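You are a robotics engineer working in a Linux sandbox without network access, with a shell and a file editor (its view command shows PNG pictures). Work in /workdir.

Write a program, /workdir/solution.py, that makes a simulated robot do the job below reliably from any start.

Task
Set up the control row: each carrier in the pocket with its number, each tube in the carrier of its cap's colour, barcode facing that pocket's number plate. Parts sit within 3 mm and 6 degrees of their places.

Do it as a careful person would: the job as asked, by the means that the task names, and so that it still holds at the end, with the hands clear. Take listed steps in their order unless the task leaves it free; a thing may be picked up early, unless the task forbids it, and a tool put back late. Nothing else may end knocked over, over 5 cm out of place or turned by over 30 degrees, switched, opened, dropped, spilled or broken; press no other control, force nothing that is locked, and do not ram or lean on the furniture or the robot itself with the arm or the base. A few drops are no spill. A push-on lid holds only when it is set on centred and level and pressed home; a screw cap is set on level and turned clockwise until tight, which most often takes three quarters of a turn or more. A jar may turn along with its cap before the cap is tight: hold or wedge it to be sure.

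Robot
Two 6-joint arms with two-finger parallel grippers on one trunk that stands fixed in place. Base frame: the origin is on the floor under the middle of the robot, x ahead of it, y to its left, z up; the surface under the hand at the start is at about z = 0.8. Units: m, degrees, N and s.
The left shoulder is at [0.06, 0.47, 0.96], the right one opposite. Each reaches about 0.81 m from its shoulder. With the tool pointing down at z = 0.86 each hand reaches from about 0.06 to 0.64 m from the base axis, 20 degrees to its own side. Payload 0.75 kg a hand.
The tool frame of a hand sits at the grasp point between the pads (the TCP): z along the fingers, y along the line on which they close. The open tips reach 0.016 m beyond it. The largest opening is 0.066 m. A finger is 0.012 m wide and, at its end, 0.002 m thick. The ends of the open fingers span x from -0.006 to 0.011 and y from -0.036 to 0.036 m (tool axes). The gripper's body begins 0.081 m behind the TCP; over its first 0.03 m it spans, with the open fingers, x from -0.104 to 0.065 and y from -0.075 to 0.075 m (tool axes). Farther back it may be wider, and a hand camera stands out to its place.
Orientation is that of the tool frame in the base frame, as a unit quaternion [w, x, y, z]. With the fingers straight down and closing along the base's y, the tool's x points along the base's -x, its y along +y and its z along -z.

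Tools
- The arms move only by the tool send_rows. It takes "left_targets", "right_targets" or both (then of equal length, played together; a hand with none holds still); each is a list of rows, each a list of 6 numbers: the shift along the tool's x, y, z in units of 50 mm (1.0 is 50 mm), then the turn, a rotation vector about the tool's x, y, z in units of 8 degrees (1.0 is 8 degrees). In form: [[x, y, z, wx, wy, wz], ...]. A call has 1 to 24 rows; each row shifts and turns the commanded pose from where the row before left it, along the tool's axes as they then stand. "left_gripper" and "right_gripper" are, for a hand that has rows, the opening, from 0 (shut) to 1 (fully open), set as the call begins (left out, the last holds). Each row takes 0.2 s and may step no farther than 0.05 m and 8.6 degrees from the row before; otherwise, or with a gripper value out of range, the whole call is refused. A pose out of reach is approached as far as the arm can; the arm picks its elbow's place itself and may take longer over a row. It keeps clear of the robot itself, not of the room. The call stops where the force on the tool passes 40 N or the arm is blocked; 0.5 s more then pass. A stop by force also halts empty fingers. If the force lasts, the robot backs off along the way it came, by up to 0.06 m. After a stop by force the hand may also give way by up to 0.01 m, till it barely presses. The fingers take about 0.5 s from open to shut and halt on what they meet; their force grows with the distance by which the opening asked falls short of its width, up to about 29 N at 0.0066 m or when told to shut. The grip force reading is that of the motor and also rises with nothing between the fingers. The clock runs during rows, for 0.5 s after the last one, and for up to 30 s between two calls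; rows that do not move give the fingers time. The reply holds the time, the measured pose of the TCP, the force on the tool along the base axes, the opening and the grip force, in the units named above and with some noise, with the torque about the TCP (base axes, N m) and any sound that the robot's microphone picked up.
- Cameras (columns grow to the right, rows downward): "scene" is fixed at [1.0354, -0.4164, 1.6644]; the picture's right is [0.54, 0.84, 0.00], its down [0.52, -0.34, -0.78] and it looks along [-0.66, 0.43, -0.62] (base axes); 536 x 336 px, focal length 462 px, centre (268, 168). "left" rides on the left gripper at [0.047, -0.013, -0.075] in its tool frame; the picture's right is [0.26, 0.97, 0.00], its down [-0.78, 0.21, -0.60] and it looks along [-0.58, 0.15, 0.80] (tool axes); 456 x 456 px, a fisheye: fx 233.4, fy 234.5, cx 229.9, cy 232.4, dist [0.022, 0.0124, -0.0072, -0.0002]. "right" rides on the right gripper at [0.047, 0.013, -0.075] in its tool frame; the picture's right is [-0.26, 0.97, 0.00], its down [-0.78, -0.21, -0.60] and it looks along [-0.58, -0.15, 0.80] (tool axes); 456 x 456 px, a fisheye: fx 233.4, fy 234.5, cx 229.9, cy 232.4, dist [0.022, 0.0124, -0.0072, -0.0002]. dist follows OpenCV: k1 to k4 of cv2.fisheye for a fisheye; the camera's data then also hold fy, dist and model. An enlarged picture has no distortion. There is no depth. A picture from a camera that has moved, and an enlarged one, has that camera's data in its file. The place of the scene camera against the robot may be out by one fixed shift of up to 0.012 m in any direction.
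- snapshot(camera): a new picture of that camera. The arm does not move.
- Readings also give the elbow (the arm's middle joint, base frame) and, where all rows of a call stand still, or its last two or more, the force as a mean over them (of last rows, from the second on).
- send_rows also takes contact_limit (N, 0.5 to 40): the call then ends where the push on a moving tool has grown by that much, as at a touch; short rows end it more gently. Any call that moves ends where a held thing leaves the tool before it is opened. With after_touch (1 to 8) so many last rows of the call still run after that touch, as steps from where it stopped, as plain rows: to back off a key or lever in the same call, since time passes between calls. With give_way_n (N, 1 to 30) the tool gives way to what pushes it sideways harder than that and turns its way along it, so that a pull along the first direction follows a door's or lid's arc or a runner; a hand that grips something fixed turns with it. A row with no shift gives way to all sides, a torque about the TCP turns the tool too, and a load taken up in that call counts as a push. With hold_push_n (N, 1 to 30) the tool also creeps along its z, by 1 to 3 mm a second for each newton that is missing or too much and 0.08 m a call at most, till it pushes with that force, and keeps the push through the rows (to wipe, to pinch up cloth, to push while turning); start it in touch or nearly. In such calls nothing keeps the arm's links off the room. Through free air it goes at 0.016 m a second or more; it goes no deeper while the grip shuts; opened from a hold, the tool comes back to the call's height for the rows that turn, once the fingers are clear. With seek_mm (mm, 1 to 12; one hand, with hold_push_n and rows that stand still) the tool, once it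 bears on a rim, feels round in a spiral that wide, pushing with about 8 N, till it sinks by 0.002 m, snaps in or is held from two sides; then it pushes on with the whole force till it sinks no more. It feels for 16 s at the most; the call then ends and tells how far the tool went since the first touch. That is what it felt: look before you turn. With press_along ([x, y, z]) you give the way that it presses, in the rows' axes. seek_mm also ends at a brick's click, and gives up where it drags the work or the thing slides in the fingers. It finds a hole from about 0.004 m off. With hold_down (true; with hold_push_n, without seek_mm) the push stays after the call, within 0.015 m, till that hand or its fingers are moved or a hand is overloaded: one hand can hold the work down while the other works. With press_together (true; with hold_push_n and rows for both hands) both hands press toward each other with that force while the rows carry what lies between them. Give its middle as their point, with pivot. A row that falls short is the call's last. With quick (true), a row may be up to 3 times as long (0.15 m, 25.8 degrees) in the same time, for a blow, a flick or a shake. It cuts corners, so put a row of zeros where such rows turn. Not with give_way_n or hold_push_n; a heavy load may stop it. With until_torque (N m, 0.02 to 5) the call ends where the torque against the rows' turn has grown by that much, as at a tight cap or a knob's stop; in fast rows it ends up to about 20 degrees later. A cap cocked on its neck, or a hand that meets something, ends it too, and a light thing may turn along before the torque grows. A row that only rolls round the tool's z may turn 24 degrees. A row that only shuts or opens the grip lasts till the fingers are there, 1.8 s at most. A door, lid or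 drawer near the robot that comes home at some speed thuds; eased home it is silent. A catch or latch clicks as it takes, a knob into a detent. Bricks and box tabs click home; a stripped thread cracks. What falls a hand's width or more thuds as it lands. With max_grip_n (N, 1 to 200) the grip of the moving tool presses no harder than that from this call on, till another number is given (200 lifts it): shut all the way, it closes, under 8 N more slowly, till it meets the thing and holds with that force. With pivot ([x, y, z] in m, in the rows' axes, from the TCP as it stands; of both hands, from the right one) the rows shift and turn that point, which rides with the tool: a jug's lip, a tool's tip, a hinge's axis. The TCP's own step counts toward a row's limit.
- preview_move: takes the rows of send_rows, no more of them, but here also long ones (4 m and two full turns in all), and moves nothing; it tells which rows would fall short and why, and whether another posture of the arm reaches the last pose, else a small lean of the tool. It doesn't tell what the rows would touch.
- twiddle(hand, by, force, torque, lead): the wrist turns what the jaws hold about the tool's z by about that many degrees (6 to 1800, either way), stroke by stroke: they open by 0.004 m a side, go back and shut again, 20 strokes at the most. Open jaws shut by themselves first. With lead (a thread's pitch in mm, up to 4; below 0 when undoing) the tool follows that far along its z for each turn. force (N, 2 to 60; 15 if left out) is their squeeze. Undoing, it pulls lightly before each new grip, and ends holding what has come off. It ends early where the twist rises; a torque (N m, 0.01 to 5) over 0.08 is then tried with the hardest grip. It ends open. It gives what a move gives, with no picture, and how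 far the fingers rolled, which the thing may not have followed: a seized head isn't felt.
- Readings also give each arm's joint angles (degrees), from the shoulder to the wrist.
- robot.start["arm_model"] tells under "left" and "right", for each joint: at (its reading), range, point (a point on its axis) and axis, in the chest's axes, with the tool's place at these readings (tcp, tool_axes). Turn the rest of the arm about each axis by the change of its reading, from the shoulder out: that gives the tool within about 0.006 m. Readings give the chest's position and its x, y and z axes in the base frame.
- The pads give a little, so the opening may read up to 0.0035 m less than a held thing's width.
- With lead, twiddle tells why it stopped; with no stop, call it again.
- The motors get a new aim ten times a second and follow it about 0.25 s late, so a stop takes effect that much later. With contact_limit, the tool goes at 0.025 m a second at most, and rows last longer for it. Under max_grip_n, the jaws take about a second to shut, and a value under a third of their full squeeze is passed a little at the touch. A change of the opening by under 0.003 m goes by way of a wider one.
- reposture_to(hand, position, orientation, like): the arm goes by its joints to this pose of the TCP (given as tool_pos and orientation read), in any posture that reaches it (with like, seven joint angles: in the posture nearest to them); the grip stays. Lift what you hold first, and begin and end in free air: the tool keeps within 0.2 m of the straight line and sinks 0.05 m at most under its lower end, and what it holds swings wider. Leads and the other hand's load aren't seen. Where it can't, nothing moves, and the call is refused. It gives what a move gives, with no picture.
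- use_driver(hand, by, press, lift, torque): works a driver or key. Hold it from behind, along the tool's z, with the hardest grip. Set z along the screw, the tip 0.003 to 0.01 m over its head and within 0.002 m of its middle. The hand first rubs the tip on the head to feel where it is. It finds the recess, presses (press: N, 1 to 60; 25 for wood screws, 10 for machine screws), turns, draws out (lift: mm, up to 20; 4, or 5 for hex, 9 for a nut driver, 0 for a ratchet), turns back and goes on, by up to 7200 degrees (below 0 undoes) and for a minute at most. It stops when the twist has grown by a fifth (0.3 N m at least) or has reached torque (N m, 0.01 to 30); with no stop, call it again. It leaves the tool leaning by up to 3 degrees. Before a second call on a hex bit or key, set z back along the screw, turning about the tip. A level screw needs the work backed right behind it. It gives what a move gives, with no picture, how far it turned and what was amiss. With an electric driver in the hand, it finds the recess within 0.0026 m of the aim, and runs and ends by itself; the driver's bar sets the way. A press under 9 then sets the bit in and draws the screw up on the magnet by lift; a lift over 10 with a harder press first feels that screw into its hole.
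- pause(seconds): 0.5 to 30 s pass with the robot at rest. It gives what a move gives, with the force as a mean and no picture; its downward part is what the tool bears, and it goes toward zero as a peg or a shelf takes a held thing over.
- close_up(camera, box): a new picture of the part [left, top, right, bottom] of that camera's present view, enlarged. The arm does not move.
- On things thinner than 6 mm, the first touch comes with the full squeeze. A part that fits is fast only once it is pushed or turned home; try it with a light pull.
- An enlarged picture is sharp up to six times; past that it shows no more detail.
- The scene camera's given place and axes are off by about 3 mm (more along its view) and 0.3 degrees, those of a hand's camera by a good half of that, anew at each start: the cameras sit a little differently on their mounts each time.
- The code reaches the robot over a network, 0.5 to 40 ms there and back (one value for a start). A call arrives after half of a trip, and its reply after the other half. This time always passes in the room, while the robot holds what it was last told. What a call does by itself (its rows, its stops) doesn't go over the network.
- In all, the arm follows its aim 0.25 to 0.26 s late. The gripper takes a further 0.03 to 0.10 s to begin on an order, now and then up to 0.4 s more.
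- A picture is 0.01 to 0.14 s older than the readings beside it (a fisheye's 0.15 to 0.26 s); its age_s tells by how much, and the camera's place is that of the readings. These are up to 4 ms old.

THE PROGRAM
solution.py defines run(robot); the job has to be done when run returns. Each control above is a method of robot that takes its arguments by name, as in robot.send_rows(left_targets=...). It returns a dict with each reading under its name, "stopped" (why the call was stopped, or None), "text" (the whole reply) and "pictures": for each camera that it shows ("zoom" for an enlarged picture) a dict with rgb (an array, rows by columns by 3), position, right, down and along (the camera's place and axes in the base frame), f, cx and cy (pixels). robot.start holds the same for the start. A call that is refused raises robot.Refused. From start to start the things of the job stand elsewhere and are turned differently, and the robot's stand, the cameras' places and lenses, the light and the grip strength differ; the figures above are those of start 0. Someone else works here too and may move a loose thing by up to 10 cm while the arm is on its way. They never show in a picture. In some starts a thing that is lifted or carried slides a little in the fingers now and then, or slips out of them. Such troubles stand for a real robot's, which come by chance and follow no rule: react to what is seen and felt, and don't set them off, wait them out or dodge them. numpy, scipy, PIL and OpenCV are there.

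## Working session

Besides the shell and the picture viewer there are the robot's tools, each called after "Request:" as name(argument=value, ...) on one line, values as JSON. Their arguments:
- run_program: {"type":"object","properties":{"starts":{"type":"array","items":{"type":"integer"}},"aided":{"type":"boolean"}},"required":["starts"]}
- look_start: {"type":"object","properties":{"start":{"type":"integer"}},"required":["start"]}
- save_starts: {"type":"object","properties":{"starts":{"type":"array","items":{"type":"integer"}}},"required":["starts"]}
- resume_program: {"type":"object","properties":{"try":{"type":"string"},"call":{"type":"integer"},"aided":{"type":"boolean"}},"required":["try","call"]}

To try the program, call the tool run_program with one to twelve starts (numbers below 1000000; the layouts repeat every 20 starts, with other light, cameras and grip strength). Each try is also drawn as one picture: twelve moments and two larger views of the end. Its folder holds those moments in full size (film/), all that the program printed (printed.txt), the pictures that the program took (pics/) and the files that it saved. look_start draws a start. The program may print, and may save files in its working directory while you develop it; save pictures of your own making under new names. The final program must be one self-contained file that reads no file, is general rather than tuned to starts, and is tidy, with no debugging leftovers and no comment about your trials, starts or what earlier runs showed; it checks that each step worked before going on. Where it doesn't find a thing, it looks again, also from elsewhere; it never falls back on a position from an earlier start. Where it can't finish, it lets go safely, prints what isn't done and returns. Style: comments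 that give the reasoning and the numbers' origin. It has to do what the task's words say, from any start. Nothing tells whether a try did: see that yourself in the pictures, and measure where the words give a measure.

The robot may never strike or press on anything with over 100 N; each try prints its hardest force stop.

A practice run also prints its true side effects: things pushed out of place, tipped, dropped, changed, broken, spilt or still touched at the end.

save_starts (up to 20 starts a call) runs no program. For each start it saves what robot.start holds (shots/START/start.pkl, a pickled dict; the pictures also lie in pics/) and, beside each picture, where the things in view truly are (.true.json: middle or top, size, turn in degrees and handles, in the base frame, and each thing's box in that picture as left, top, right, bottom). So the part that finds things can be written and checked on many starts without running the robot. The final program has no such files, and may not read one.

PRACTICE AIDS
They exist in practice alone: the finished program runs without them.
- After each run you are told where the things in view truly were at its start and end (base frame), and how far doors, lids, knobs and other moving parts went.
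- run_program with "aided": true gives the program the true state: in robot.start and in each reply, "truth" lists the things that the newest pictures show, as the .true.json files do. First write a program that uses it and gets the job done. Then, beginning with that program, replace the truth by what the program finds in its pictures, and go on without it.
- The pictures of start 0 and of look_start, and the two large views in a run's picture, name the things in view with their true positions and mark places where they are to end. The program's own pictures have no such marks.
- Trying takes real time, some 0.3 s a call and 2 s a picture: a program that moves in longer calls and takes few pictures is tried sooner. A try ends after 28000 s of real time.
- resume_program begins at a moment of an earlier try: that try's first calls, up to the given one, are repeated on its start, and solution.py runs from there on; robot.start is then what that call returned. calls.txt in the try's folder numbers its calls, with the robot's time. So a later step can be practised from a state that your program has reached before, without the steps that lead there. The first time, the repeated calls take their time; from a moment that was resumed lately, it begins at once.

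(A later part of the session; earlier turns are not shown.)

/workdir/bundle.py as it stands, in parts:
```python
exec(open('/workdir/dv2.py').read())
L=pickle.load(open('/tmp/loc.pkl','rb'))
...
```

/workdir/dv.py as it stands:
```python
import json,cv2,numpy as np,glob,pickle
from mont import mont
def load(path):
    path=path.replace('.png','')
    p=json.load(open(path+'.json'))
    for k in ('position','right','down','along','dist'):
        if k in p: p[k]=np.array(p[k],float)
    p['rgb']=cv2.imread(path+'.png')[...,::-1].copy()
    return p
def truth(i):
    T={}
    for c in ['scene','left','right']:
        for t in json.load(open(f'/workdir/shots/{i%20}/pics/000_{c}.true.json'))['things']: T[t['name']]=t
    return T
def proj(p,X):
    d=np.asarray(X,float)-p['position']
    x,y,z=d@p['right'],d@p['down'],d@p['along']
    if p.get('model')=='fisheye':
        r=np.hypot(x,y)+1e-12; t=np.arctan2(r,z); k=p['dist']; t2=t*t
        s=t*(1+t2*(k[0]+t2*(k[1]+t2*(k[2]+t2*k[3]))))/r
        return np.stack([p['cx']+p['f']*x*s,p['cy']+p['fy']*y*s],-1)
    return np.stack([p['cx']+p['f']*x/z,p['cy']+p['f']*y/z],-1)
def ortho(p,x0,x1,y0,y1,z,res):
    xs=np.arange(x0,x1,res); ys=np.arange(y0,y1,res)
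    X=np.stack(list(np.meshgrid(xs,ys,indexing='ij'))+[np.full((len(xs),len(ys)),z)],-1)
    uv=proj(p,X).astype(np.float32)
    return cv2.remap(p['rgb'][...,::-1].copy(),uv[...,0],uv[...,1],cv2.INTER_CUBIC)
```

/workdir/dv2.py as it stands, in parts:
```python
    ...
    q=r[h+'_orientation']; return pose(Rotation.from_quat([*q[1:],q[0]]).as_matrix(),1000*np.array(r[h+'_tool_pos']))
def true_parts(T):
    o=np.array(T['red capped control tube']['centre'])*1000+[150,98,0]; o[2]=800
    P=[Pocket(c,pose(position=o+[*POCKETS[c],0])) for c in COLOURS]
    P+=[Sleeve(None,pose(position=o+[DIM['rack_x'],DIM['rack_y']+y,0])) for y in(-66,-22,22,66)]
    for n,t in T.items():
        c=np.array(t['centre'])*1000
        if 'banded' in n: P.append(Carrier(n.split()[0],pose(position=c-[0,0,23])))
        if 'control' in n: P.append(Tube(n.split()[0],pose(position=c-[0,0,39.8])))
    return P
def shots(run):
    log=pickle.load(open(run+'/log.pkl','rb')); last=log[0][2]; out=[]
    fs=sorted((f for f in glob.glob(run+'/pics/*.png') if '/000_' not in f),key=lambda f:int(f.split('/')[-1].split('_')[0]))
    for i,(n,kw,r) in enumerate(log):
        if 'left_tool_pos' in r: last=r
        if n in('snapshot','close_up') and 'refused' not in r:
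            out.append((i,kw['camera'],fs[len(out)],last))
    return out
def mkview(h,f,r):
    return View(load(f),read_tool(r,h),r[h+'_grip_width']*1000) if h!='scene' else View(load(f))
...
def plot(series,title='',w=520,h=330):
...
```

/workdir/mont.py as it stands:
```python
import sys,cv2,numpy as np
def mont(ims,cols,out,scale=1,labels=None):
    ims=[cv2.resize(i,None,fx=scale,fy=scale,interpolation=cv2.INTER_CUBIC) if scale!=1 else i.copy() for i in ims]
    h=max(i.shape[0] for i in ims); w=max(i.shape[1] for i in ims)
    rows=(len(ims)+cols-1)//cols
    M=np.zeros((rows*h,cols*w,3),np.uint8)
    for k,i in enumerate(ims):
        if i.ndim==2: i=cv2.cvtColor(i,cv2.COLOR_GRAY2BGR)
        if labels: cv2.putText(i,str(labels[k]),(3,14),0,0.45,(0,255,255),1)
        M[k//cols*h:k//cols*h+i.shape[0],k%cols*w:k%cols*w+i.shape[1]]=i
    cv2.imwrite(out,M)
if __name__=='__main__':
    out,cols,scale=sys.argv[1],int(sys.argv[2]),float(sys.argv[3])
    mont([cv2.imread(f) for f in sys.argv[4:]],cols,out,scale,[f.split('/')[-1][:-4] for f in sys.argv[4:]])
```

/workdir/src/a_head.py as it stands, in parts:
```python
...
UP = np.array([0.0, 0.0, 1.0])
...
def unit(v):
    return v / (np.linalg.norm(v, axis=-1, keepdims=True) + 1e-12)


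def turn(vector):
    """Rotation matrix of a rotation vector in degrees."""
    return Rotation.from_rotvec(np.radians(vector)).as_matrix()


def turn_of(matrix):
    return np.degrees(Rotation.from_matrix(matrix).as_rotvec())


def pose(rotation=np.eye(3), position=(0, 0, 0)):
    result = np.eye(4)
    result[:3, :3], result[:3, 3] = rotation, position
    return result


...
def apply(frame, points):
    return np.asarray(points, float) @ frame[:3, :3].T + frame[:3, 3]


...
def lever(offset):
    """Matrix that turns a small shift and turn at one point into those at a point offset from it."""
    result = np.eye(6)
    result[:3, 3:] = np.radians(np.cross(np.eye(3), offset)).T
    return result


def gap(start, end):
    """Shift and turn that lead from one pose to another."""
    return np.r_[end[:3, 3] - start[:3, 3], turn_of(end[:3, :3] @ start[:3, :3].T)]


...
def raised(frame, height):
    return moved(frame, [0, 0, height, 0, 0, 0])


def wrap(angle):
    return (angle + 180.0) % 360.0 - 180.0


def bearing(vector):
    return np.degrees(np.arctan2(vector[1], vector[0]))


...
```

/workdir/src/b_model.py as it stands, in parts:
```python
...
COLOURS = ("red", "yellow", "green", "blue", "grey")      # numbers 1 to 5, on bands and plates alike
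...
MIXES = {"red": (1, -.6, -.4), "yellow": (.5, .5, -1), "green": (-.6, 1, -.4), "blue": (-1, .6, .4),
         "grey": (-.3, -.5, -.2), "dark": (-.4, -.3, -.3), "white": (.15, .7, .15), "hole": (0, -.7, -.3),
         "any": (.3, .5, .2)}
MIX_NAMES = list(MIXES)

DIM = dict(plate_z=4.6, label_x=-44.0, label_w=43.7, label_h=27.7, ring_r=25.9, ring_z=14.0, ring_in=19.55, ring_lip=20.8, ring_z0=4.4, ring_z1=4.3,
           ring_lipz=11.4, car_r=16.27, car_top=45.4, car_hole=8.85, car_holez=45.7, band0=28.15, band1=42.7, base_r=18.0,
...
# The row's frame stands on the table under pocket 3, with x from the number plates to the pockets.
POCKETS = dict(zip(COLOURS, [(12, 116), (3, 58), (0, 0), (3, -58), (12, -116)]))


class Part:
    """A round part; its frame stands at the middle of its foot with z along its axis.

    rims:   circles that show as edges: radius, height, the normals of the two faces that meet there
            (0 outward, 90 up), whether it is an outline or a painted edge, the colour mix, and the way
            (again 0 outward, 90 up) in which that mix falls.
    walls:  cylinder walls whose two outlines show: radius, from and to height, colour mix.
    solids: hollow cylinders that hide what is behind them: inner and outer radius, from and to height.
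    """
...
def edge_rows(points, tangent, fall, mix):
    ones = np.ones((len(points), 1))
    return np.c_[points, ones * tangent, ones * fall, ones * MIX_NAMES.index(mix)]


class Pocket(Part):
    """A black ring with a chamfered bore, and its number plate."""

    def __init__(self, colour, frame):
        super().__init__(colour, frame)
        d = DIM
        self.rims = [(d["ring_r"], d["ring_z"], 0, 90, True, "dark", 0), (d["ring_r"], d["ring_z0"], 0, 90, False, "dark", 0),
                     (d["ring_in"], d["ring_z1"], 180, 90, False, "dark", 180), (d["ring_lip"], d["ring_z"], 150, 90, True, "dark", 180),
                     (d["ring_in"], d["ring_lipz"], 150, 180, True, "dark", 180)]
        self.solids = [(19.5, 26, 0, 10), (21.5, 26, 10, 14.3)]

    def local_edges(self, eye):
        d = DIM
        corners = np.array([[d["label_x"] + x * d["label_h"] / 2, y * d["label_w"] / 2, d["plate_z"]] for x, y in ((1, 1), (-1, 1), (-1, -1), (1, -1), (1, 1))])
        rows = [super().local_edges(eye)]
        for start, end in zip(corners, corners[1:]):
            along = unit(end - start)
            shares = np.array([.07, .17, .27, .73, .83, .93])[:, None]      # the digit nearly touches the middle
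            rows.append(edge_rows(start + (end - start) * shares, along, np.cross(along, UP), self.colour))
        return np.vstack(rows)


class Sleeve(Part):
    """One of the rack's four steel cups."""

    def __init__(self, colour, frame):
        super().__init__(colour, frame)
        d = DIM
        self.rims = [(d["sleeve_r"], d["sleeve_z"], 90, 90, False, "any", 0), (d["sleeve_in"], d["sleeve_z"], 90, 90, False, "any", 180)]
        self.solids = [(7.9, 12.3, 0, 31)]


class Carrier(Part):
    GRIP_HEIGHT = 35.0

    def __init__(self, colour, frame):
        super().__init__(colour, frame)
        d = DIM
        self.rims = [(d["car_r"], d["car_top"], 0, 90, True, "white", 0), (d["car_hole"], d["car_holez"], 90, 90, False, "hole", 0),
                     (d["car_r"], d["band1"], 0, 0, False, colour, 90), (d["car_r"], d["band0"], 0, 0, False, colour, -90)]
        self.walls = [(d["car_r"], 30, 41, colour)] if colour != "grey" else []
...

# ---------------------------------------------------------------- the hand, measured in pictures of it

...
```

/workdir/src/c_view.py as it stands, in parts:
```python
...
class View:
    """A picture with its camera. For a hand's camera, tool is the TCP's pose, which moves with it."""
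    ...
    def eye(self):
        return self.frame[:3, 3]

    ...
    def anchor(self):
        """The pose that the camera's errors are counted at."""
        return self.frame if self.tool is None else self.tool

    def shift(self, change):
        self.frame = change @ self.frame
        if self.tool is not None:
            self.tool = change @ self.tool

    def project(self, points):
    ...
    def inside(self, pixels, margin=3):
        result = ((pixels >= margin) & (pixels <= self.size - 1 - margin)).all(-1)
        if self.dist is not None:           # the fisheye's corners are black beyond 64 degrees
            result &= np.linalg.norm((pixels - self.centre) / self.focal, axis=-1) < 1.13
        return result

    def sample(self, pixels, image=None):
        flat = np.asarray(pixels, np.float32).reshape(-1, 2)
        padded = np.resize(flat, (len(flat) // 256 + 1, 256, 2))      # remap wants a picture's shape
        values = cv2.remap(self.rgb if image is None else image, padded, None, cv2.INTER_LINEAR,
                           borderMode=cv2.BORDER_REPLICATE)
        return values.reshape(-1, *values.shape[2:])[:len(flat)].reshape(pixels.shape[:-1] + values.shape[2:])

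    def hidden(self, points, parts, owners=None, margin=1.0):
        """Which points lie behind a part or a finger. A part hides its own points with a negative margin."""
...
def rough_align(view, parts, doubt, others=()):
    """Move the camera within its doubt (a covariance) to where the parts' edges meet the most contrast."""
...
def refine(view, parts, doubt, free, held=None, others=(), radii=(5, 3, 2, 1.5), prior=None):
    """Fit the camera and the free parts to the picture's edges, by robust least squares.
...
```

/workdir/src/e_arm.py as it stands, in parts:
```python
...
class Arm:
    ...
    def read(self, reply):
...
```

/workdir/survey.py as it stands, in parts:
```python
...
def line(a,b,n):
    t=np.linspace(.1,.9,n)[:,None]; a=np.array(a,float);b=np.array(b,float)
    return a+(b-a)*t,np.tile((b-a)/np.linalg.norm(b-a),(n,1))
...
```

View /workdir/v/a.png

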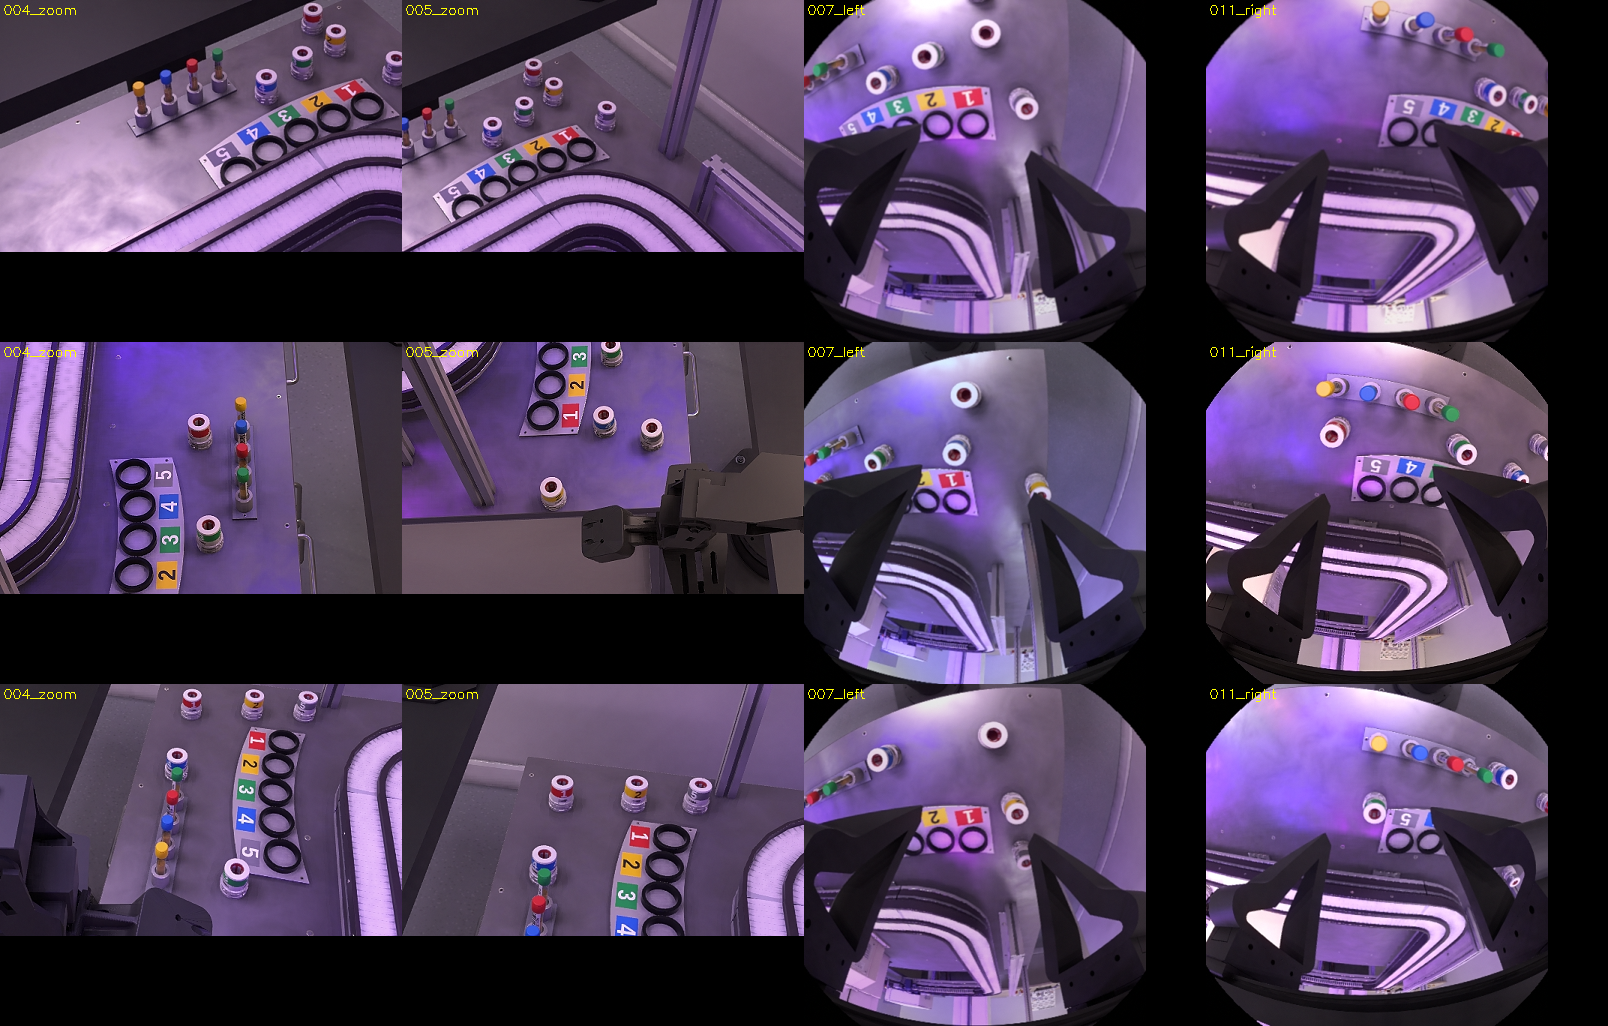

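```bash
cd /workdir && cat > src/d_find.py <<'E'
# ---------------------------------------------------------------- finding things

def plan_view(view, height, area, pitch):
    """The picture redrawn on a level plane as if from above, and that plane's points. Unseen ones are black."""
    xs, ys = np.meshgrid(np.arange(*area[0], pitch), np.arange(*area[1], pitch), indexing="ij")
    grid = np.dstack([xs, ys, np.full(xs.shape, height)])
    pixels = view.project(grid)
    return view.sample(pixels) * view.inside(pixels)[..., None], grid


def ring_mean(image, inner, outer, pitch, sector=None):
    """The mean over a ring round each point, or over one of the ring's eight sectors."""
    steps = np.arange(-int(outer / pitch), int(outer / pitch) + 1) * pitch
    x, y = np.meshgrid(steps, steps)
    kernel = (np.hypot(x, y) >= inner) & (np.hypot(x, y) <= outer)
    if sector is not None:
        kernel &= abs(wrap(bearing([x, y]) - 45 * sector)) <= 22.5
    return cv2.filter2D(image, -1, (kernel / kernel.sum()).astype(np.float32))


def tint(rgb, colour):
    """How much of that colour there is, whatever the brightness."""
    return (rgb @ np.float32(MIXES[colour])) / (rgb.max(-1) + 25)


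def peaks(score, grid, least, most):
    tops = (score == cv2.dilate(score, np.ones((11, 11)))) & (score > least)
    return grid[tops][np.argsort(-score[tops])[:most]]


def find_row(view, doubt, pockets):
    """Find the five black rings with their coloured plates.

    The view comes in the frame of the table under the robot, and is left in the row's frame. Returns
    the change from the one to the other, or None if the row does not show.
    """
    pitch = 2.0
    rgb, grid = plan_view(view, 7.0, [(200, 800), (-400, 400)], pitch)
    light = np.log(rgb.mean(2) + 15)
    ring = np.clip(ring_mean(light, 0, 14, pitch) - ring_mean(light, 19, 26, pitch), 0, 0.7)
    marks = [(ring, POCKETS[colour]) for colour in COLOURS]
    marks += [(2.5 * np.clip(ring_mean(tint(rgb, colour), 0, 16, pitch), 0, 0.3), np.add(POCKETS[colour], [PLATE_X, 0]))
              for colour in COLOURS[:4]]
    best = (0, None)
    for yaw in range(-60, 61, 2):           # the plates are on the robot's side
        shifts = [np.round(turn([0, 0, yaw])[:2, :2] @ place / pitch).astype(int) for _, place in marks]
        score = sum(np.roll(image, -shift, (0, 1)) for (image, _), shift in zip(marks, shifts))
        if score.max() > best[0]:
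            best = score.max(), pose(turn([0, 0, yaw]), grid.reshape(-1, 3)[score.argmax()] * [1, 1, 0])
    if best[1] is None:
        return None
    change = np.linalg.inv(best[1])
    view.shift(change)
    both, arm = np.kron(np.eye(2), change[:3, :3]), lever(view.anchor[:3, 3])
    doubt = both @ doubt @ both.T + arm @ np.diag([3, 3, 0, 0, 0, 1.5]) ** 2 @ arm.T      # the search's own steps
    before = view.frame
    rough_align(view, pockets, doubt)
    refine(view, pockets, doubt, {})
    note("row", best[0], [(p.count, round(float(p.support), 2)) for p in pockets])  #D
    if sum(pocket.support > 0.45 for pocket in pockets) < 3:
        return None
    return pose(turn(UP * gap(before, view.frame)[5])) @ change


def wall_colours(view, part, radius, heights, others):
    """The picture's colours on the side of a part that faces the camera, by height and angle."""
    facing = bearing(apply(np.linalg.inv(part.frame), view.eye))
    angles, levels = np.meshgrid(np.radians(facing + np.linspace(-60, 60, 25)), heights)
    points = apply(part.frame, np.dstack([radius * np.cos(angles), radius * np.sin(angles), levels]).reshape(-1, 3))
    pixels = view.project(points)
    return view.sample(pixels)[view.inside(pixels) & ~view.hidden(points, [p for p in others if p is not part])]


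def band_colour(view, carrier, others):
    """A carrier's colour, told against its own white; None where too little of the band shows."""
    middle = carrier.foot + 35 * carrier.axis
    sight = view.eye - middle
    slant = np.linalg.norm(np.cross(unit(sight), carrier.axis))
    band = wall_colours(view, carrier, 16.3, np.linspace(32, 39, 4), others)
    white = wall_colours(view, carrier, 16.3, np.linspace(18, 25, 4), others)
    pixels = 15 * (slant - 16.3 / np.linalg.norm(sight)) * view.focal[0] / np.linalg.norm(sight)
    if pixels < 2.5 or min(len(band), len(white)) < 35:
        return None
    ratio = np.log((np.median(band, 0) + 8) / (np.percentile(white, 70, axis=0) + 8))
    note("band", carrier.colour, pixels, ratio)  #D
    return ratio


def fit_alone(view, part, others):
    """Slide a newly found part over the table to where its edges are."""
    refine(view, [part], np.eye(6) * 1e-8, {part: (4, 4, 0.01, 0.01)}, others=others, radii=(4, 2.5, 1.5))
    return part


def spot_carriers(view, others):
    """Carriers that stand on the table: from above each is a white ring round a dark hole."""
    pitch = 1.5
    rgb, grid = plan_view(view, 45.7, WORK_AREA, pitch)
    light = np.log(rgb[..., 1] + 15)
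    sectors = np.sort([ring_mean(light, 10.5, 15, pitch, sector) for sector in range(8)], 0)
    score = sectors[2] - ring_mean(light, 0, 7, pitch)       # two sectors may be hidden
    return [Carrier(None, pose(position=top * [1, 1, 0])) for top in peaks(score, grid, 0.35, 10)]


def spot_tubes(view, colour, others):
    """Tubes that stand in the rack: each cap is a spot of its colour."""
    pitch = 1.5
    rgb, grid = plan_view(view, RACK_FLOOR + 79.5, WORK_AREA, pitch)
    colours = tint(rgb, colour)
    sectors = np.sort([ring_mean(colours, 10.5, 14, pitch, sector) for sector in range(8)], 0)
    score = ring_mean(colours, 0, 6.5, pitch) - np.maximum(sectors[4], 0)      # the cap's side fills three sectors
    return [Tube(colour, pose(position=top - 79.5 * UP)) for top in peaks(score, grid, 0.12, 5)]


E
python3 - <<'E'
s=open('/workdir/src/b_model.py').read()
i=s.index('DIM = dict'); j=s.index('class Part:')
s=s[:i]+'''POCKETS = dict(zip(COLOURS, [(12, 116), (3, 58), (0, 0), (3, -58), (12, -116)]))
PLATE_X = -44.0         # a number plate's middle, from its pocket's
POCKET_FLOOR = 4.3      # heights over the table
POCKET_RIM = 14.0
RACK_FLOOR = 5.0
RACK_RIM = 30.6
BORE_FLOOR = 18.0       # where a tube stands, over its carrier's foot
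WORK_AREA = [(-250, 75), (-420, 300)]       # the table between its front edge and the conveyor


'''+s[j:]
i=s.index('class Pocket(Part)'); j=s.index('# ---------------------------------------------------------------- the hand')
s=s[:i]+'''class Pocket(Part):
    """A black ring with a chamfered bore, and its number plate."""
    rims = [(25.9, POCKET_RIM, 0, 90, True, "dark", 0), (25.9, POCKET_FLOOR, 0, 90, False, "dark", 0),
            (19.55, POCKET_FLOOR, 180, 90, False, "dark", 180), (20.8, POCKET_RIM, 150, 90, True, "dark", 180),
            (19.55, 11.4, 150, 180, True, "dark", 180)]
    solids = [(19.5, 26, 0, 10), (21.5, 26, 10, 14.3)]

    def local_edges(self, eye):
        corners = np.array([[PLATE_X + 13.85 * x, 21.85 * y, 4.6] for x, y in ((1, 1), (-1, 1), (-1, -1), (1, -1), (1, 1))])
        shares = np.array([.07, .17, .27, .73, .83, .93])[:, None]      # the digit nearly touches the middle
        rows = [super().local_edges(eye)]
        for start, end in zip(corners, corners[1:]):
            along = unit(end - start)
            rows.append(edge_rows(start + (end - start) * shares, along, np.cross(along, UP), self.colour))
        return np.vstack(rows)


class Cup(Part):
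    """One of the rack's steel cups. Its edges are too faint to fit, but it hides things and is in the way."""
    solids = [(7.9, 12.4, 0, RACK_RIM)]


class Carrier(Part):
    """A white body with a wider foot, a coloured band and a bore. Its colour is None till the band is read."""
    GRIP_HEIGHT, WIDTH, HEIGHT = 35.0, 32.6, 46.0
    solids = [(8.7, 16.3, 16, 46), (0, 19, 0, 16)]

    @property
    def rims(self):
        top = [(16.27, 45.4, 0, 90, True, "white", 0), (8.85, 45.7, 90, 90, False, "hole", 0)]
        band = [(16.27, 42.7, 0, 0, False, self.colour, 90), (16.27, 28.15, 0, 0, False, self.colour, -90)]
        return top + band if self.colour else top

    @property
    def walls(self):
        return [(16.27, 30, 41, self.colour)] if self.colour in COLOURS[:4] else []


class Tube(Part):
    """A glass tube with a coloured cap."""
    GRIP_HEIGHT, WIDTH, HEIGHT = 73.0, 16.2, 80.0
    solids = [(0, 8.25, 65, 80), (0, 6.5, 0, 65)]

    def __init__(self, colour, frame):
        super().__init__(colour, frame)
        self.rims = [(8.05, 78.7, 0, 90, True, colour, 45), (8.05, 65.1, 0, -90, True, colour, -45)]
        self.walls = [(8.05, 67, 77, colour)]


'''+s[j:]
open('/workdir/src/b_model.py','w').write(s)
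s=open('/workdir/dv2.py').read()
i=s.index('def true_parts'); j=s.index('def shots')
s=s[:i]+'''def origin(T):
    o=np.array(T['red capped control tube']['centre'])*1000+[150,98,0]; o[2]=800; return o
def true_parts(T):
    o=origin(T)
    P=[Pocket(c,pose(position=[*POCKETS[c],0])) for c in COLOURS]
    for n,t in T.items():
        c=np.array(t['centre'])*1000-o
        if 'banded' in n: P.append(Carrier(n.split()[0],pose(position=c-[0,0,23])))
        if 'control' in n: P.append(Tube(n.split()[0],pose(position=c-[0,0,40])))
    return P
NOTES=[]
def note(*a): NOTES.append(a)
def keep(*a): pass
'''+s[j:]
open('/workdir/dv2.py','w').write(s)
E
cat > t_views.py <<'E'
# aligned views of all recorded pictures -> /tmp/views.pkl
exec(open('/workdir/dv2.py').read())
SC=np.diag([8,8,8,.3,.3,.3])**2
out=[]
for s in range(20):
    v=View(load(f'shots/{s}/pics/000_scene.png')); v.shift(pose(position=[0,0,-800])); P=true_parts(truth(s))
    t=time.time(); ch=find_row(v,SC,P[:5])
    print(s,NOTES[-1][1:],None if ch is None else (np.linalg.inv(ch)[:3,3]-origin(truth(s))+[0,0,800],turn_of(ch[:3,:3])[2].round(2)),round(time.time()-t,1))
    if ch is not None: refine(v,P,SC,{}); out.append((s,'scene',v.__dict__))
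for run in sorted(glob.glob('runs/010_*')+glob.glob('runs/006_*')+['runs/008_start2']):
    s=int(run.split('start')[1]); P=true_parts(truth(s)); o=origin(truth(s))
    for k,(i,h,f,r) in enumerate(shots(run)):
        if '006' in run and k%2: continue
        v=mkview(h,f,r); v.shift(pose(position=-o)); D=SC if h=='scene' else np.diag([12,12,10,3,3,3])**2
        rough_align(v,P,D); refine(v,P,D,{})
        n=sum(p.count for p in P); sup=sum(p.count*p.support for p in P)/max(n,1)
        if sup>.55 and n>150: out.append((s,f,v.__dict__))
        else: print('bad',f,n,sup)
pickle.dump(out,open('/tmp/views.pkl','wb')); print(len(out))
E
python3 t_views.py
```

```text
0 (np.float32(5.486473), [(np.int64(102), 1.0), (np.int64(102), 0.99), (np.int64(102), 0.89), (np.int64(104), 0.95), (np.int64(102), 0.78)]) (array([-3., -8.,  0.]), np.float64(-0.03)) 0.6
1 (np.float32(5.9863296), [(np.int64(99), 0.96), (np.int64(96), 0.95), (np.int64(99), 0.93), (np.int64(101), 0.89), (np.int64(105), 0.93)]) (array([-1., 16.,  0.]), np.float64(0.19)) 0.6
2 (np.float32(5.740622), [(np.int64(97), 0.98), (np.int64(99), 0.99), (np.int64(98), 0.93), (np.int64(98), 0.98), (np.int64(98), 0.99)]) (array([-13., -10.,   0.]), np.float64(0.2)) 0.6
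3 (np.float32(5.964642), [(np.int64(99), 0.98), (np.int64(97), 0.93), (np.int64(98), 0.93), (np.int64(97), 0.94), (np.int64(103), 0.93)]) (array([-7.,  4.,  0.]), np.float64(0.24)) 0.6
4 (np.float32(6.000574), [(np.int64(98), 0.99), (np.int64(97), 0.9), (np.int64(99), 0.86), (np.int64(97), 0.87), (np.int64(88), 0.89)]) (array([-13.,  10.,   0.]), np.float64(-0.13)) 0.6
5 (np.float32(5.8700395), [(np.int64(99), 1.0), (np.int64(102), 0.98), (np.int64(103), 0.99), (np.int64(105), 0.99), (np.int64(102), 0.93)]) (array([-7., 12.,  0.]), np.float64(-0.21)) 0.6
6 (np.float32(5.811252), [(np.int64(101), 1.0), (np.int64(99), 1.0), (np.int64(102), 1.0), (np.int64(98), 1.0), (np.int64(98), 1.0)]) (array([-9., -2.,  0.]), np.float64(-0.24)) 0.6
7 (np.float32(5.8653727), [(np.int64(104), 1.0), (np.int64(100), 0.96), (np.int64(98), 0.97), (np.int64(96), 0.97), (np.int64(97), 1.0)]) (array([  9., -12.,   0.]), np.float64(-0.31)) 0.7
8 (np.float32(5.873914), [(np.int64(100), 1.0), (np.int64(98), 0.99), (np.int64(100), 0.99), (np.int64(98), 1.0), (np.int64(97), 1.0)]) (array([ 7., -6.,  0.]), np.float64(-0.09)) 0.7
9 (np.float32(6.142307), [(np.int64(100), 1.0), (np.int64(99), 0.98), (np.int64(98), 0.98), (np.int64(101), 1.0), (np.int64(98), 1.0)]) (array([ 1., 12.,  0.]), np.float64(0.06)) 0.6
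10 (np.float32(5.895935), [(np.int64(100), 1.0), (np.int64(100), 0.99), (np.int64(100), 1.0), (np.int64(98), 0.99), (np.int64(102), 0.97)]) (array([ -5., -10.,   0.]), np.float64(0.24)) 0.5
11 (np.float32(5.967561), [(np.int64(104), 1.0), (np.int64(101), 1.0), (np.int64(102), 0.99), (np.int64(101), 1.0), (np.int64(100), 1.0)]) (array([1., 8., 0.]), np.float64(-0.24)) 0.6
12 (np.float32(5.5901723), [(np.int64(96), 0.98), (np.int64(97), 1.0), (np.int64(98), 0.95), (np.int64(96), 0.95), (np.int64(98), 1.0)]) (array([ 3., -8.,  0.]), np.float64(0.13)) 0.5
13 (np.float32(5.7738357), [(np.int64(102), 0.99), (np.int64(100), 0.98), (np.int64(99), 0.95), (np.int64(98), 0.95), (np.int64(98), 1.0)]) (array([-1., -2.,  0.]), np.float64(0.38)) 0.6
14 (np.float32(6.0828533), [(np.int64(97), 0.99), (np.int64(96), 0.93), (np.int64(98), 0.95), (np.int64(99), 0.96), (np.int64(104), 0.92)]) (array([ 1., 16.,  0.]), np.float64(-0.04)) 0.7
15 (np.float32(5.961388), [(np.int64(101), 1.0), (np.int64(99), 0.96), (np.int64(104), 0.97), (np.int64(103), 1.0), (np.int64(105), 0.97)]) (array([ 3., 22.,  0.]), np.float64(-0.06)) 0.6
16 (np.float32(5.9288373), [(np.int64(105), 0.95), (np.int64(99), 0.92), (np.int64(98), 0.92), (np.int64(98), 0.92), (np.int64(96), 0.98)]) (array([-5.,  6.,  0.]), np.float64(0.01)) 0.7
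17 (np.float32(5.722913), [(np.int64(96), 0.99), (np.int64(98), 0.98), (np.int64(98), 0.97), (np.int64(100), 0.98), (np.int64(100), 0.99)]) (array([-5.,  0.,  0.]), np.float64(0.08)) 0.6
18 (np.float32(5.898969), [(np.int64(101), 1.0), (np.int64(104), 0.98), (np.int64(105), 0.89), (np.int64(106), 0.92), (np.int64(103), 0.93)]) (array([-1.,  6.,  0.]), np.float64(-0.31)) 0.7
19 (np.float32(5.973189), [(np.int64(97), 0.98), (np.int64(96), 0.93), (np.int64(98), 0.95), (np.int64(97), 0.95), (np.int64(103), 0.91)]) (array([-1., 12.,  0.]), np.float64(-0.18)) 0.6
bad runs/008_start2/pics/005_left.png 139 0.8776978417266187
bad runs/008_start2/pics/055_right.png 0 0.0
bad runs/008_start2/pics/082_right.png 127 0.9606299212598425
113
```

```bash
cd /workdir && cat > /tmp/a.py <<'E'
exec(open('/workdir/dv2.py').read())
V=pickle.load(open('/tmp/views.pkl','rb'))
B={c:[] for c in COLOURS}; C=[[],[]]; Tb=[[],[]]; missC=[];missT=[]; t=time.time()
for s,f,d in V:
    v=View.__new__(View); v.__dict__=d; P=true_parts(truth(s))
    refine(v,P,np.eye(6)*1e-8,{},radii=(1.5,))
    for p in P:
        if isinstance(p,Carrier) and p.count>20:
            r=band_colour(v,p,P)
            if r is not None: B[p.colour].append([*r,NOTES[-1][2]])
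    cand=[fit_alone(v,c,[]) for c in spot_carriers(v,[])]
    for c in cand:
        dd=min(np.linalg.norm(p.foot-c.foot) for p in P if isinstance(p,Carrier)); C[int(dd<5)].append((c.count,c.support,dd))
    for p in P:
        if isinstance(p,Carrier) and p.count>50 and not any(np.linalg.norm(p.foot-c.foot)<5 for c in cand): missC.append((f,p.colour,p.count,p.support))
    for col in COLOURS[:4]:
        p=[p for p in P if isinstance(p,Tube) and p.colour==col][0]
        cand=[fit_alone(v,c,[]) for c in spot_tubes(v,col,[])]
        for c in cand:
            dd=np.linalg.norm(p.foot-c.foot); Tb[int(dd<5)].append((c.count,c.support,dd,f=='scene'))
        if p.count>20 and not any(np.linalg.norm(p.foot-c.foot)<5 for c in cand): missT.append((f,s,col,int(p.count),round(p.support,2)))
print((time.time()-t)/len(V))
ims=[plot([(np.array(B[c])[:,0]-np.array(B[c])[:,1],np.array(B[c])[:,2]-np.array(B[c])[:,1],0) for c in('red','green','blue','yellow','grey')],'R-G vs B-G')]
rs=np.random.rand
for A,n in((C,'carriers'),(Tb,'tubes')):
    ims.append(plot([(np.array(a)[:,0]+rs(len(a)),np.array(a)[:,1],0) for a in A],n+' count vs support: red false'))
mont(ims,3,'v/a.png'); print(len(C[1]),len(Tb[1]),np.percentile(np.array(C[1])[:,2],[50,95]),np.percentile(np.array(Tb[1])[:,2],[50,95])); print(len(missC),missC[:8]); print(len(missT),missT[:12])
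for c in COLOURS: print(c,np.median(B[c],0))
E
python3 /tmp/a.py
```

```text
1.0546603540403654
341 232 [0.34 0.75] [0.37 3.87]
6 [('scene', 'yellow', np.int64(84), np.float64(0.32142857142857145)), ('scene', 'yellow', np.int64(86), np.float64(0.686046511627907)), ('runs/006_start11/pics/053_right.png', 'yellow', np.int64(57), np.float64(0.8070175438596491)), ('runs/006_start6/pics/048_right.png', 'blue', np.int64(57), np.float64(0.9649122807017544)), ('runs/006_start9/pics/048_right.png', 'yellow', np.int64(87), np.float64(0.8850574712643678)), ('runs/010_start7/pics/005_zoom.png', 'green', np.int64(53), np.float64(0.8490566037735849))]
54 [('scene', 0, 'red', 30, np.float64(0.93)), ('scene', 4, 'blue', 29, np.float64(1.0)), ('scene', 7, 'yellow', 30, np.float64(1.0)), ('scene', 9, 'blue', 37, np.float64(1.0)), ('scene', 11, 'blue', 32, np.float64(0.91)), ('scene', 13, 'red', 29, np.float64(1.0)), ('scene', 13, 'yellow', 29, np.float64(1.0)), ('scene', 13, 'blue', 29, np.float64(1.0)), ('scene', 14, 'blue', 31, np.float64(1.0)), ('scene', 15, 'red', 30, np.float64(1.0)), ('scene', 15, 'green', 30, np.float64(0.97)), ('scene', 16, 'red', 28, np.float64(1.0))]
red [-0.14 -1.18 -1.03  5.55]
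yellow [-0.02 -0.17 -1.11  5.85]
green [-1.01 -0.34 -0.77  6.53]
blue [-0.92 -0.64 -0.08  5.92]
grey [-0.48 -0.52 -0.45  5.38]
```

View /workdir/v/a.png

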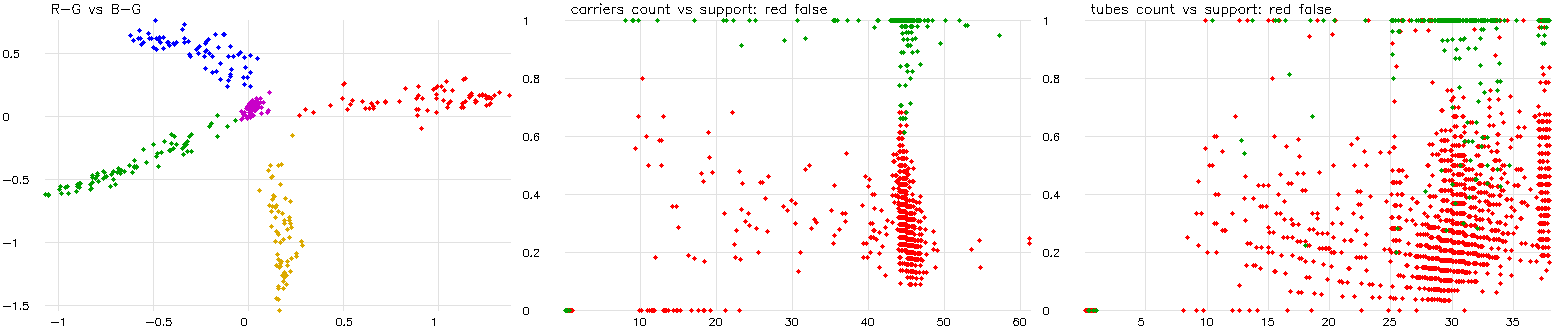

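```bash
cd /workdir && python3 - <<'E'
s=open('/workdir/src/d_find.py').read()
i=s.index('def peaks('); j=s.index('    change = np.linalg.inv(best[1])')
s=s[:i]+'''def colour_name(ratios):
    """The colour of some pixels, given as ratios to white; None if it is not plain."""
    red, green, blue = np.log(ratios).T
    hues = (red - green) + 1j * (blue - green)
    hue = hues[np.argsort(-abs(hues))[:len(hues) // 2]].mean()       # digits and blur only make it paler
    note("hue", np.round(hue, 2))  #D
    if abs(hue) < 0.24:
        return "grey"
    name = min(HUES, key=lambda colour: abs(wrap(np.angle(hue, deg=True) - HUES[colour])))
    return name if abs(hue) > 0.42 else None


def best_layout(marks, grid, yaws):
    """The level pose at which some marks, each a score map and a place in that pose, add up to the most."""
    pitch, best, layout = grid[1, 0, 0] - grid[0, 0, 0], -np.inf, None
    for yaw in yaws:
        shifts = [np.round(turn([0, 0, yaw])[:2, :2] @ place / pitch).astype(int) for _, place in marks]
        score = sum(np.roll(image, -shift, (0, 1)) for (image, _), shift in zip(marks, shifts))
        if score.max() > best:
            best, layout = score.max(), pose(turn([0, 0, yaw]), grid.reshape(-1, 3)[score.argmax()] * [1, 1, 0])
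    return layout


def find_row(view, doubt, pockets):
    """Find the five black rings with their coloured plates.

    The view comes in the frame of the table under the robot, and is left in the row's frame. Returns
    the change from the one to the other, or None if the row does not show.
    """
    pitch = 2.0
    rgb, grid = plan_view(view, 7.0, [(200, 800), (-400, 400)], pitch)
    light = np.log(rgb.mean(2) + 15)
    ring = np.clip(ring_mean(light, 0, 14, pitch) - ring_mean(light, 19, 26, pitch), 0, 0.7)
    marks = [(ring, POCKETS[colour]) for colour in COLOURS]
    marks += [(2.5 * np.clip(ring_mean(tint(rgb, colour), 0, 16, pitch), 0, 0.3), np.add(POCKETS[colour], [PLATE_X, 0]))
              for colour in COLOURS[:4]]
'''+s[j:]
s=s.replace("change = np.linalg.inv(best[1])","change = np.linalg.inv(best_layout(marks, grid, range(-60, 61, 2)))      # the plates are on the robot's side")
s=s.replace('''note("row", best[0], [(p.count, round(float(p.support), 2)) for p in pockets])''','''note("row", np.array([p.support for p in pockets]))''')
i=s.index('def wall_colours(')
s=s[:i]+'''def wall_colours(view, part, radius, heights, others):
    """The picture's colours on the side of a part that faces the camera."""
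    facing = bearing(apply(np.linalg.inv(part.frame), view.eye))
    angles, levels = np.meshgrid(np.radians(facing + np.linspace(-60, 60, 25)), heights)
    points = apply(part.frame, np.dstack([radius * np.cos(angles), radius * np.sin(angles), levels]).reshape(-1, 3))
    pixels = view.project(points)
    return view.sample(pixels)[view.inside(pixels) & ~view.hidden(points, [p for p in others if p is not part])]


def band_colour(view, carrier, others):
    """A carrier's colour, told against its own white; None where too little of the band shows."""
    sight = view.eye - carrier.foot - 35 * carrier.axis
    distance = np.linalg.norm(sight)
    slant = (np.linalg.norm(np.cross(sight, carrier.axis)) - 16.3) / distance
    band = wall_colours(view, carrier, 16.3, np.linspace(32, 39, 4), others)
    white = wall_colours(view, carrier, 16.3, np.linspace(18, 25, 4), others)
    if 15 * slant * view.focal[0] / distance < 4.5 or min(len(band), len(white)) < 50:      # the band's height in pixels
        return None
    return colour_name((band + 8) / (np.percentile(white, 70, axis=0) + 8))


def fits(view, part, others, least):
    """Slide a newly found part to where its edges are, and tell whether that share of them is there."""
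    refine(view, [part], np.eye(6) * 1e-8, {part: (4, 4, 0.01, 0.01)}, others=others, radii=(6, 3, 1.5))
    return part.count >= 24 and part.support >= least


def spot_carriers(view, known):
    """Carriers on the table, other than the known parts: from above each is a white ring round a dark hole."""
    pitch = 1.5
    rgb, grid = plan_view(view, 45.7, WORK_AREA, pitch)
    light = np.log(rgb[..., 1] + 15)
    sectors = np.sort([ring_mean(light, 10.5, 15, pitch, sector) for sector in range(8)], 0)
    score = sectors[2] - ring_mean(light, 0, 7, pitch)       # two sectors may be hidden
    tops = (score == cv2.dilate(score, np.ones((11, 11)))) & (score > 0.35)
    found = []
    for top in grid[tops][np.argsort(-score[tops])[:10]]:
        carrier = Carrier(None, pose(position=top * [1, 1, 0]))
        near = [part for part in [*known, *found] if np.hypot(*(part.foot - top)[:2]) < 22]
        if not near and fits(view, carrier, known, 0.76):       # clutter reaches 0.68
            carrier.colour = band_colour(view, carrier, known)
            found.append(carrier)
    return found


def spot_tube(view, cup, others):
    """The tube in this cup of the rack, if one shows."""
    tube = Tube(None, raised(cup.frame, RACK_FLOOR))
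    tube.colour = colour_name((view.sample(view.project(apply(tube.frame, np.mgrid[-3:4:3, -3:4:3, 76:79:2].reshape(3, -1).T))) + 8))
    return tube if tube.colour in HUES and fits(view, tube, others, 0.7) else None


def find_rack(view, others):
    """The rack's cups, found by four coloured caps in a line; none if fewer than three are plain."""
    pitch = 1.5
    rgb, grid = plan_view(view, RACK_FLOOR + 72.5, WORK_AREA, pitch)        # the caps' middles
    spots = [cv2.GaussianBlur(image, (0, 0), 4.5 / pitch) - np.maximum(ring_mean(image, 14, 20, pitch), 0)
             for image in (tint(rgb, colour) for colour in HUES)]
    caps = np.sqrt(np.clip(np.max(spots, 0), 0, 1))
    rack = best_layout([(caps, (0, y)) for y in CUPS], grid, range(-90, 90, 2))
    cups = [Cup(None, rack @ pose(position=(0, y, 0))) for y in CUPS]
    tubes = [spot_tube(view, cup, others) for cup in cups]
    if len({tube.colour for tube in tubes if tube}) < 3:
        return []
    offset = np.mean([tube.foot - cup.foot for tube, cup in zip(tubes, cups) if tube], 0) * [1, 1, 0]
    return [Cup(None, pose(position=(tube.foot if tube else cup.foot + offset) * [1, 1, 0])) for tube, cup in zip(tubes, cups)]


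'''
open('/workdir/src/d_find.py','w').write(s)
s=open('/workdir/src/b_model.py').read()
s=s.replace('''MIX_NAMES = list(MIXES)
''','''MIX_NAMES = list(MIXES)
HUES = {"red": 8, "yellow": -80, "green": -147, "blue": 125}      # angles of (log red/green, log blue/green)
''').replace('''PLATE_X =''','''CUPS = (-66, -22, 22, 66)       # along the rack
PLATE_X =''')
s=s.replace('''    def __init__(self, colour, frame):
        super().__init__(colour, frame)
        self.rims = [(8.05, 78.7, 0, 90, True, colour, 45), (8.05, 65.1, 0, -90, True, colour, -45)]
        self.walls = [(8.05, 67, 77, colour)]
''','''    @property
    def rims(self):
        return [(8.05, 78.7, 0, 90, True, self.colour, 45), (8.05, 65.1, 0, -90, True, self.colour, -45)]

    @property
    def walls(self):
        return [(8.05, 67, 77, self.colour)]
''')
open('/workdir/src/b_model.py','w').write(s)
E
cat > /tmp/a.py <<'E'
exec(open('/workdir/dv2.py').read())
from collections import Counter
V=pickle.load(open('/tmp/views.pkl','rb')); K=Counter(); t=time.time(); H={c:[] for c in COLOURS}
for s,f,d in V:
    v=View.__new__(View); v.__dict__=d; P=true_parts(truth(s)); kind='scene' if f=='scene' else 'zoom' if 'zoom' in f else 'scene' if 'scene' in f else 'hand'
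    refine(v,P,np.eye(6)*1e-8,{},radii=(1.5,))
    for p in P[5:]:
        if isinstance(p,Carrier) and p.count>20:
            n=len(NOTES); c=band_colour(v,p,P)
            if len(NOTES)>n: H[p.colour].append(NOTES[-1][1])
    for c in spot_carriers(v,P[:5]):
        p=min(P[5:],key=lambda p:np.linalg.norm(p.foot-c.foot)); r='false' if np.linalg.norm(p.foot-c.foot)>4 else 'ok' if c.colour==p.colour else 'nocolour' if c.colour is None else 'WRONG'
        K[kind,'car',r]+=1
        if r in('false','WRONG'): print(f,s,r,c.colour,p.colour,c.count,c.support,c.foot)
    T=[p for p in P if isinstance(p,Tube)]; vis=sum(p.count>=24 and p.support>.7 for p in T)
    cups=find_rack(v,P[:5])
    if cups:
        err=max(min(np.linalg.norm((p.foot-c.foot)[:2]) for p in T) for c in cups); K[kind,'rack','ok' if err<3 else 'BAD']+=1
        if err>=3: print(f,s,err)
        for c in cups:
            tb=spot_tube(v,c,P[:5]); p=min(T,key=lambda p:np.linalg.norm(p.foot-c.foot)); K[kind,'tube',None if tb is None else tb.colour==p.colour]+=1
    else: K[kind,'rack','none',int(vis)]+=1
print((time.time()-t)/len(V))
for k in sorted(K,key=str): print(k,K[k])
for c in COLOURS: print(c,np.percentile(abs(np.array(H[c])),[0,5,50,95,100]))
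E
python3 /tmp/a.py
```

```text
scene 10 3.497229604552501
scene 16 5.767578853185923
runs/006_start11/pics/058_right.png 11 3.08947961605786
runs/006_start11/pics/067_right.png 11 3.05217647043261
runs/006_start6/pics/014_left.png 6 3.1602715767223026
runs/006_start6/pics/062_right.png 6 44.11573720186774
runs/008_start2/pics/061_right.png 2 43.958335698696686
runs/010_start10/pics/003_scene.png 10 3.443873839885213
runs/010_start17/pics/005_zoom.png 17 44.05055283362301
runs/010_start3/pics/011_right.png 3 3.0797720375794024
0.5179213675777469
('hand', 'car', 'nocolour') 26
('hand', 'car', 'ok') 108
('hand', 'rack', 'BAD') 6
('hand', 'rack', 'none', 0) 30
('hand', 'rack', 'none', 1) 12
('hand', 'rack', 'none', 2) 8
('hand', 'rack', 'none', 3) 2
('hand', 'rack', 'none', 4) 1
('hand', 'rack', 'ok') 14
('hand', 'tube', None) 10
('hand', 'tube', True) 70
('scene', 'car', 'nocolour') 76
('scene', 'car', 'ok') 50
('scene', 'rack', 'BAD') 3
('scene', 'rack', 'ok') 24
('scene', 'tube', None) 2
('scene', 'tube', True) 106
('zoom', 'car', 'nocolour') 3
('zoom', 'car', 'ok') 48
('zoom', 'rack', 'BAD') 1
('zoom', 'rack', 'none', 0) 1
('zoom', 'rack', 'none', 2) 2
('zoom', 'rack', 'none', 3) 1
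('zoom', 'rack', 'ok') 8
('zoom', 'tube', None) 1
('zoom', 'tube', True) 35
red [0.74 0.85 1.26 1.38 1.43]
yellow [0.84 0.91 1.27 1.61 1.65]
green [0.42 0.67 1.03 1.2  1.32]
blue [0.47 0.53 0.77 0.93 0.95]
grey [0.03 0.04 0.19 0.31 0.33]
```

```bash
cd /workdir && cat > /tmp/a.py <<'E'
exec(open('/workdir/dv2.py').read())
V=pickle.load(open('/tmp/views.pkl','rb')); ims=[]
for s,f,d in V:
    if 'runs/010' in f and 'scene' in f and s in(0,7,14,10):
        v=View.__new__(View); v.__dict__=d; v.shift(pose(position=origin(truth(s))))
        for z in(910,):
            rgb,g=plan_view(v,z,[(0,400),(-700,700)],2.); im=np.clip(255*(rgb[...,::-1]/255)**.5,0,255).astype(np.uint8).copy()
            for x in range(0,400,50): cv2.line(im,(0,x//2),(700,x//2),(0,255,255),1) if x in(150,200,250) else 0
            cv2.putText(im,f'{s} eye {v.eye.round()}',(3,12),0,.4,(0,255,255)); ims.append(im)
mont(ims,2,'v/a.png')
E
python3 /tmp/a.py
```

```text
(no output)
```

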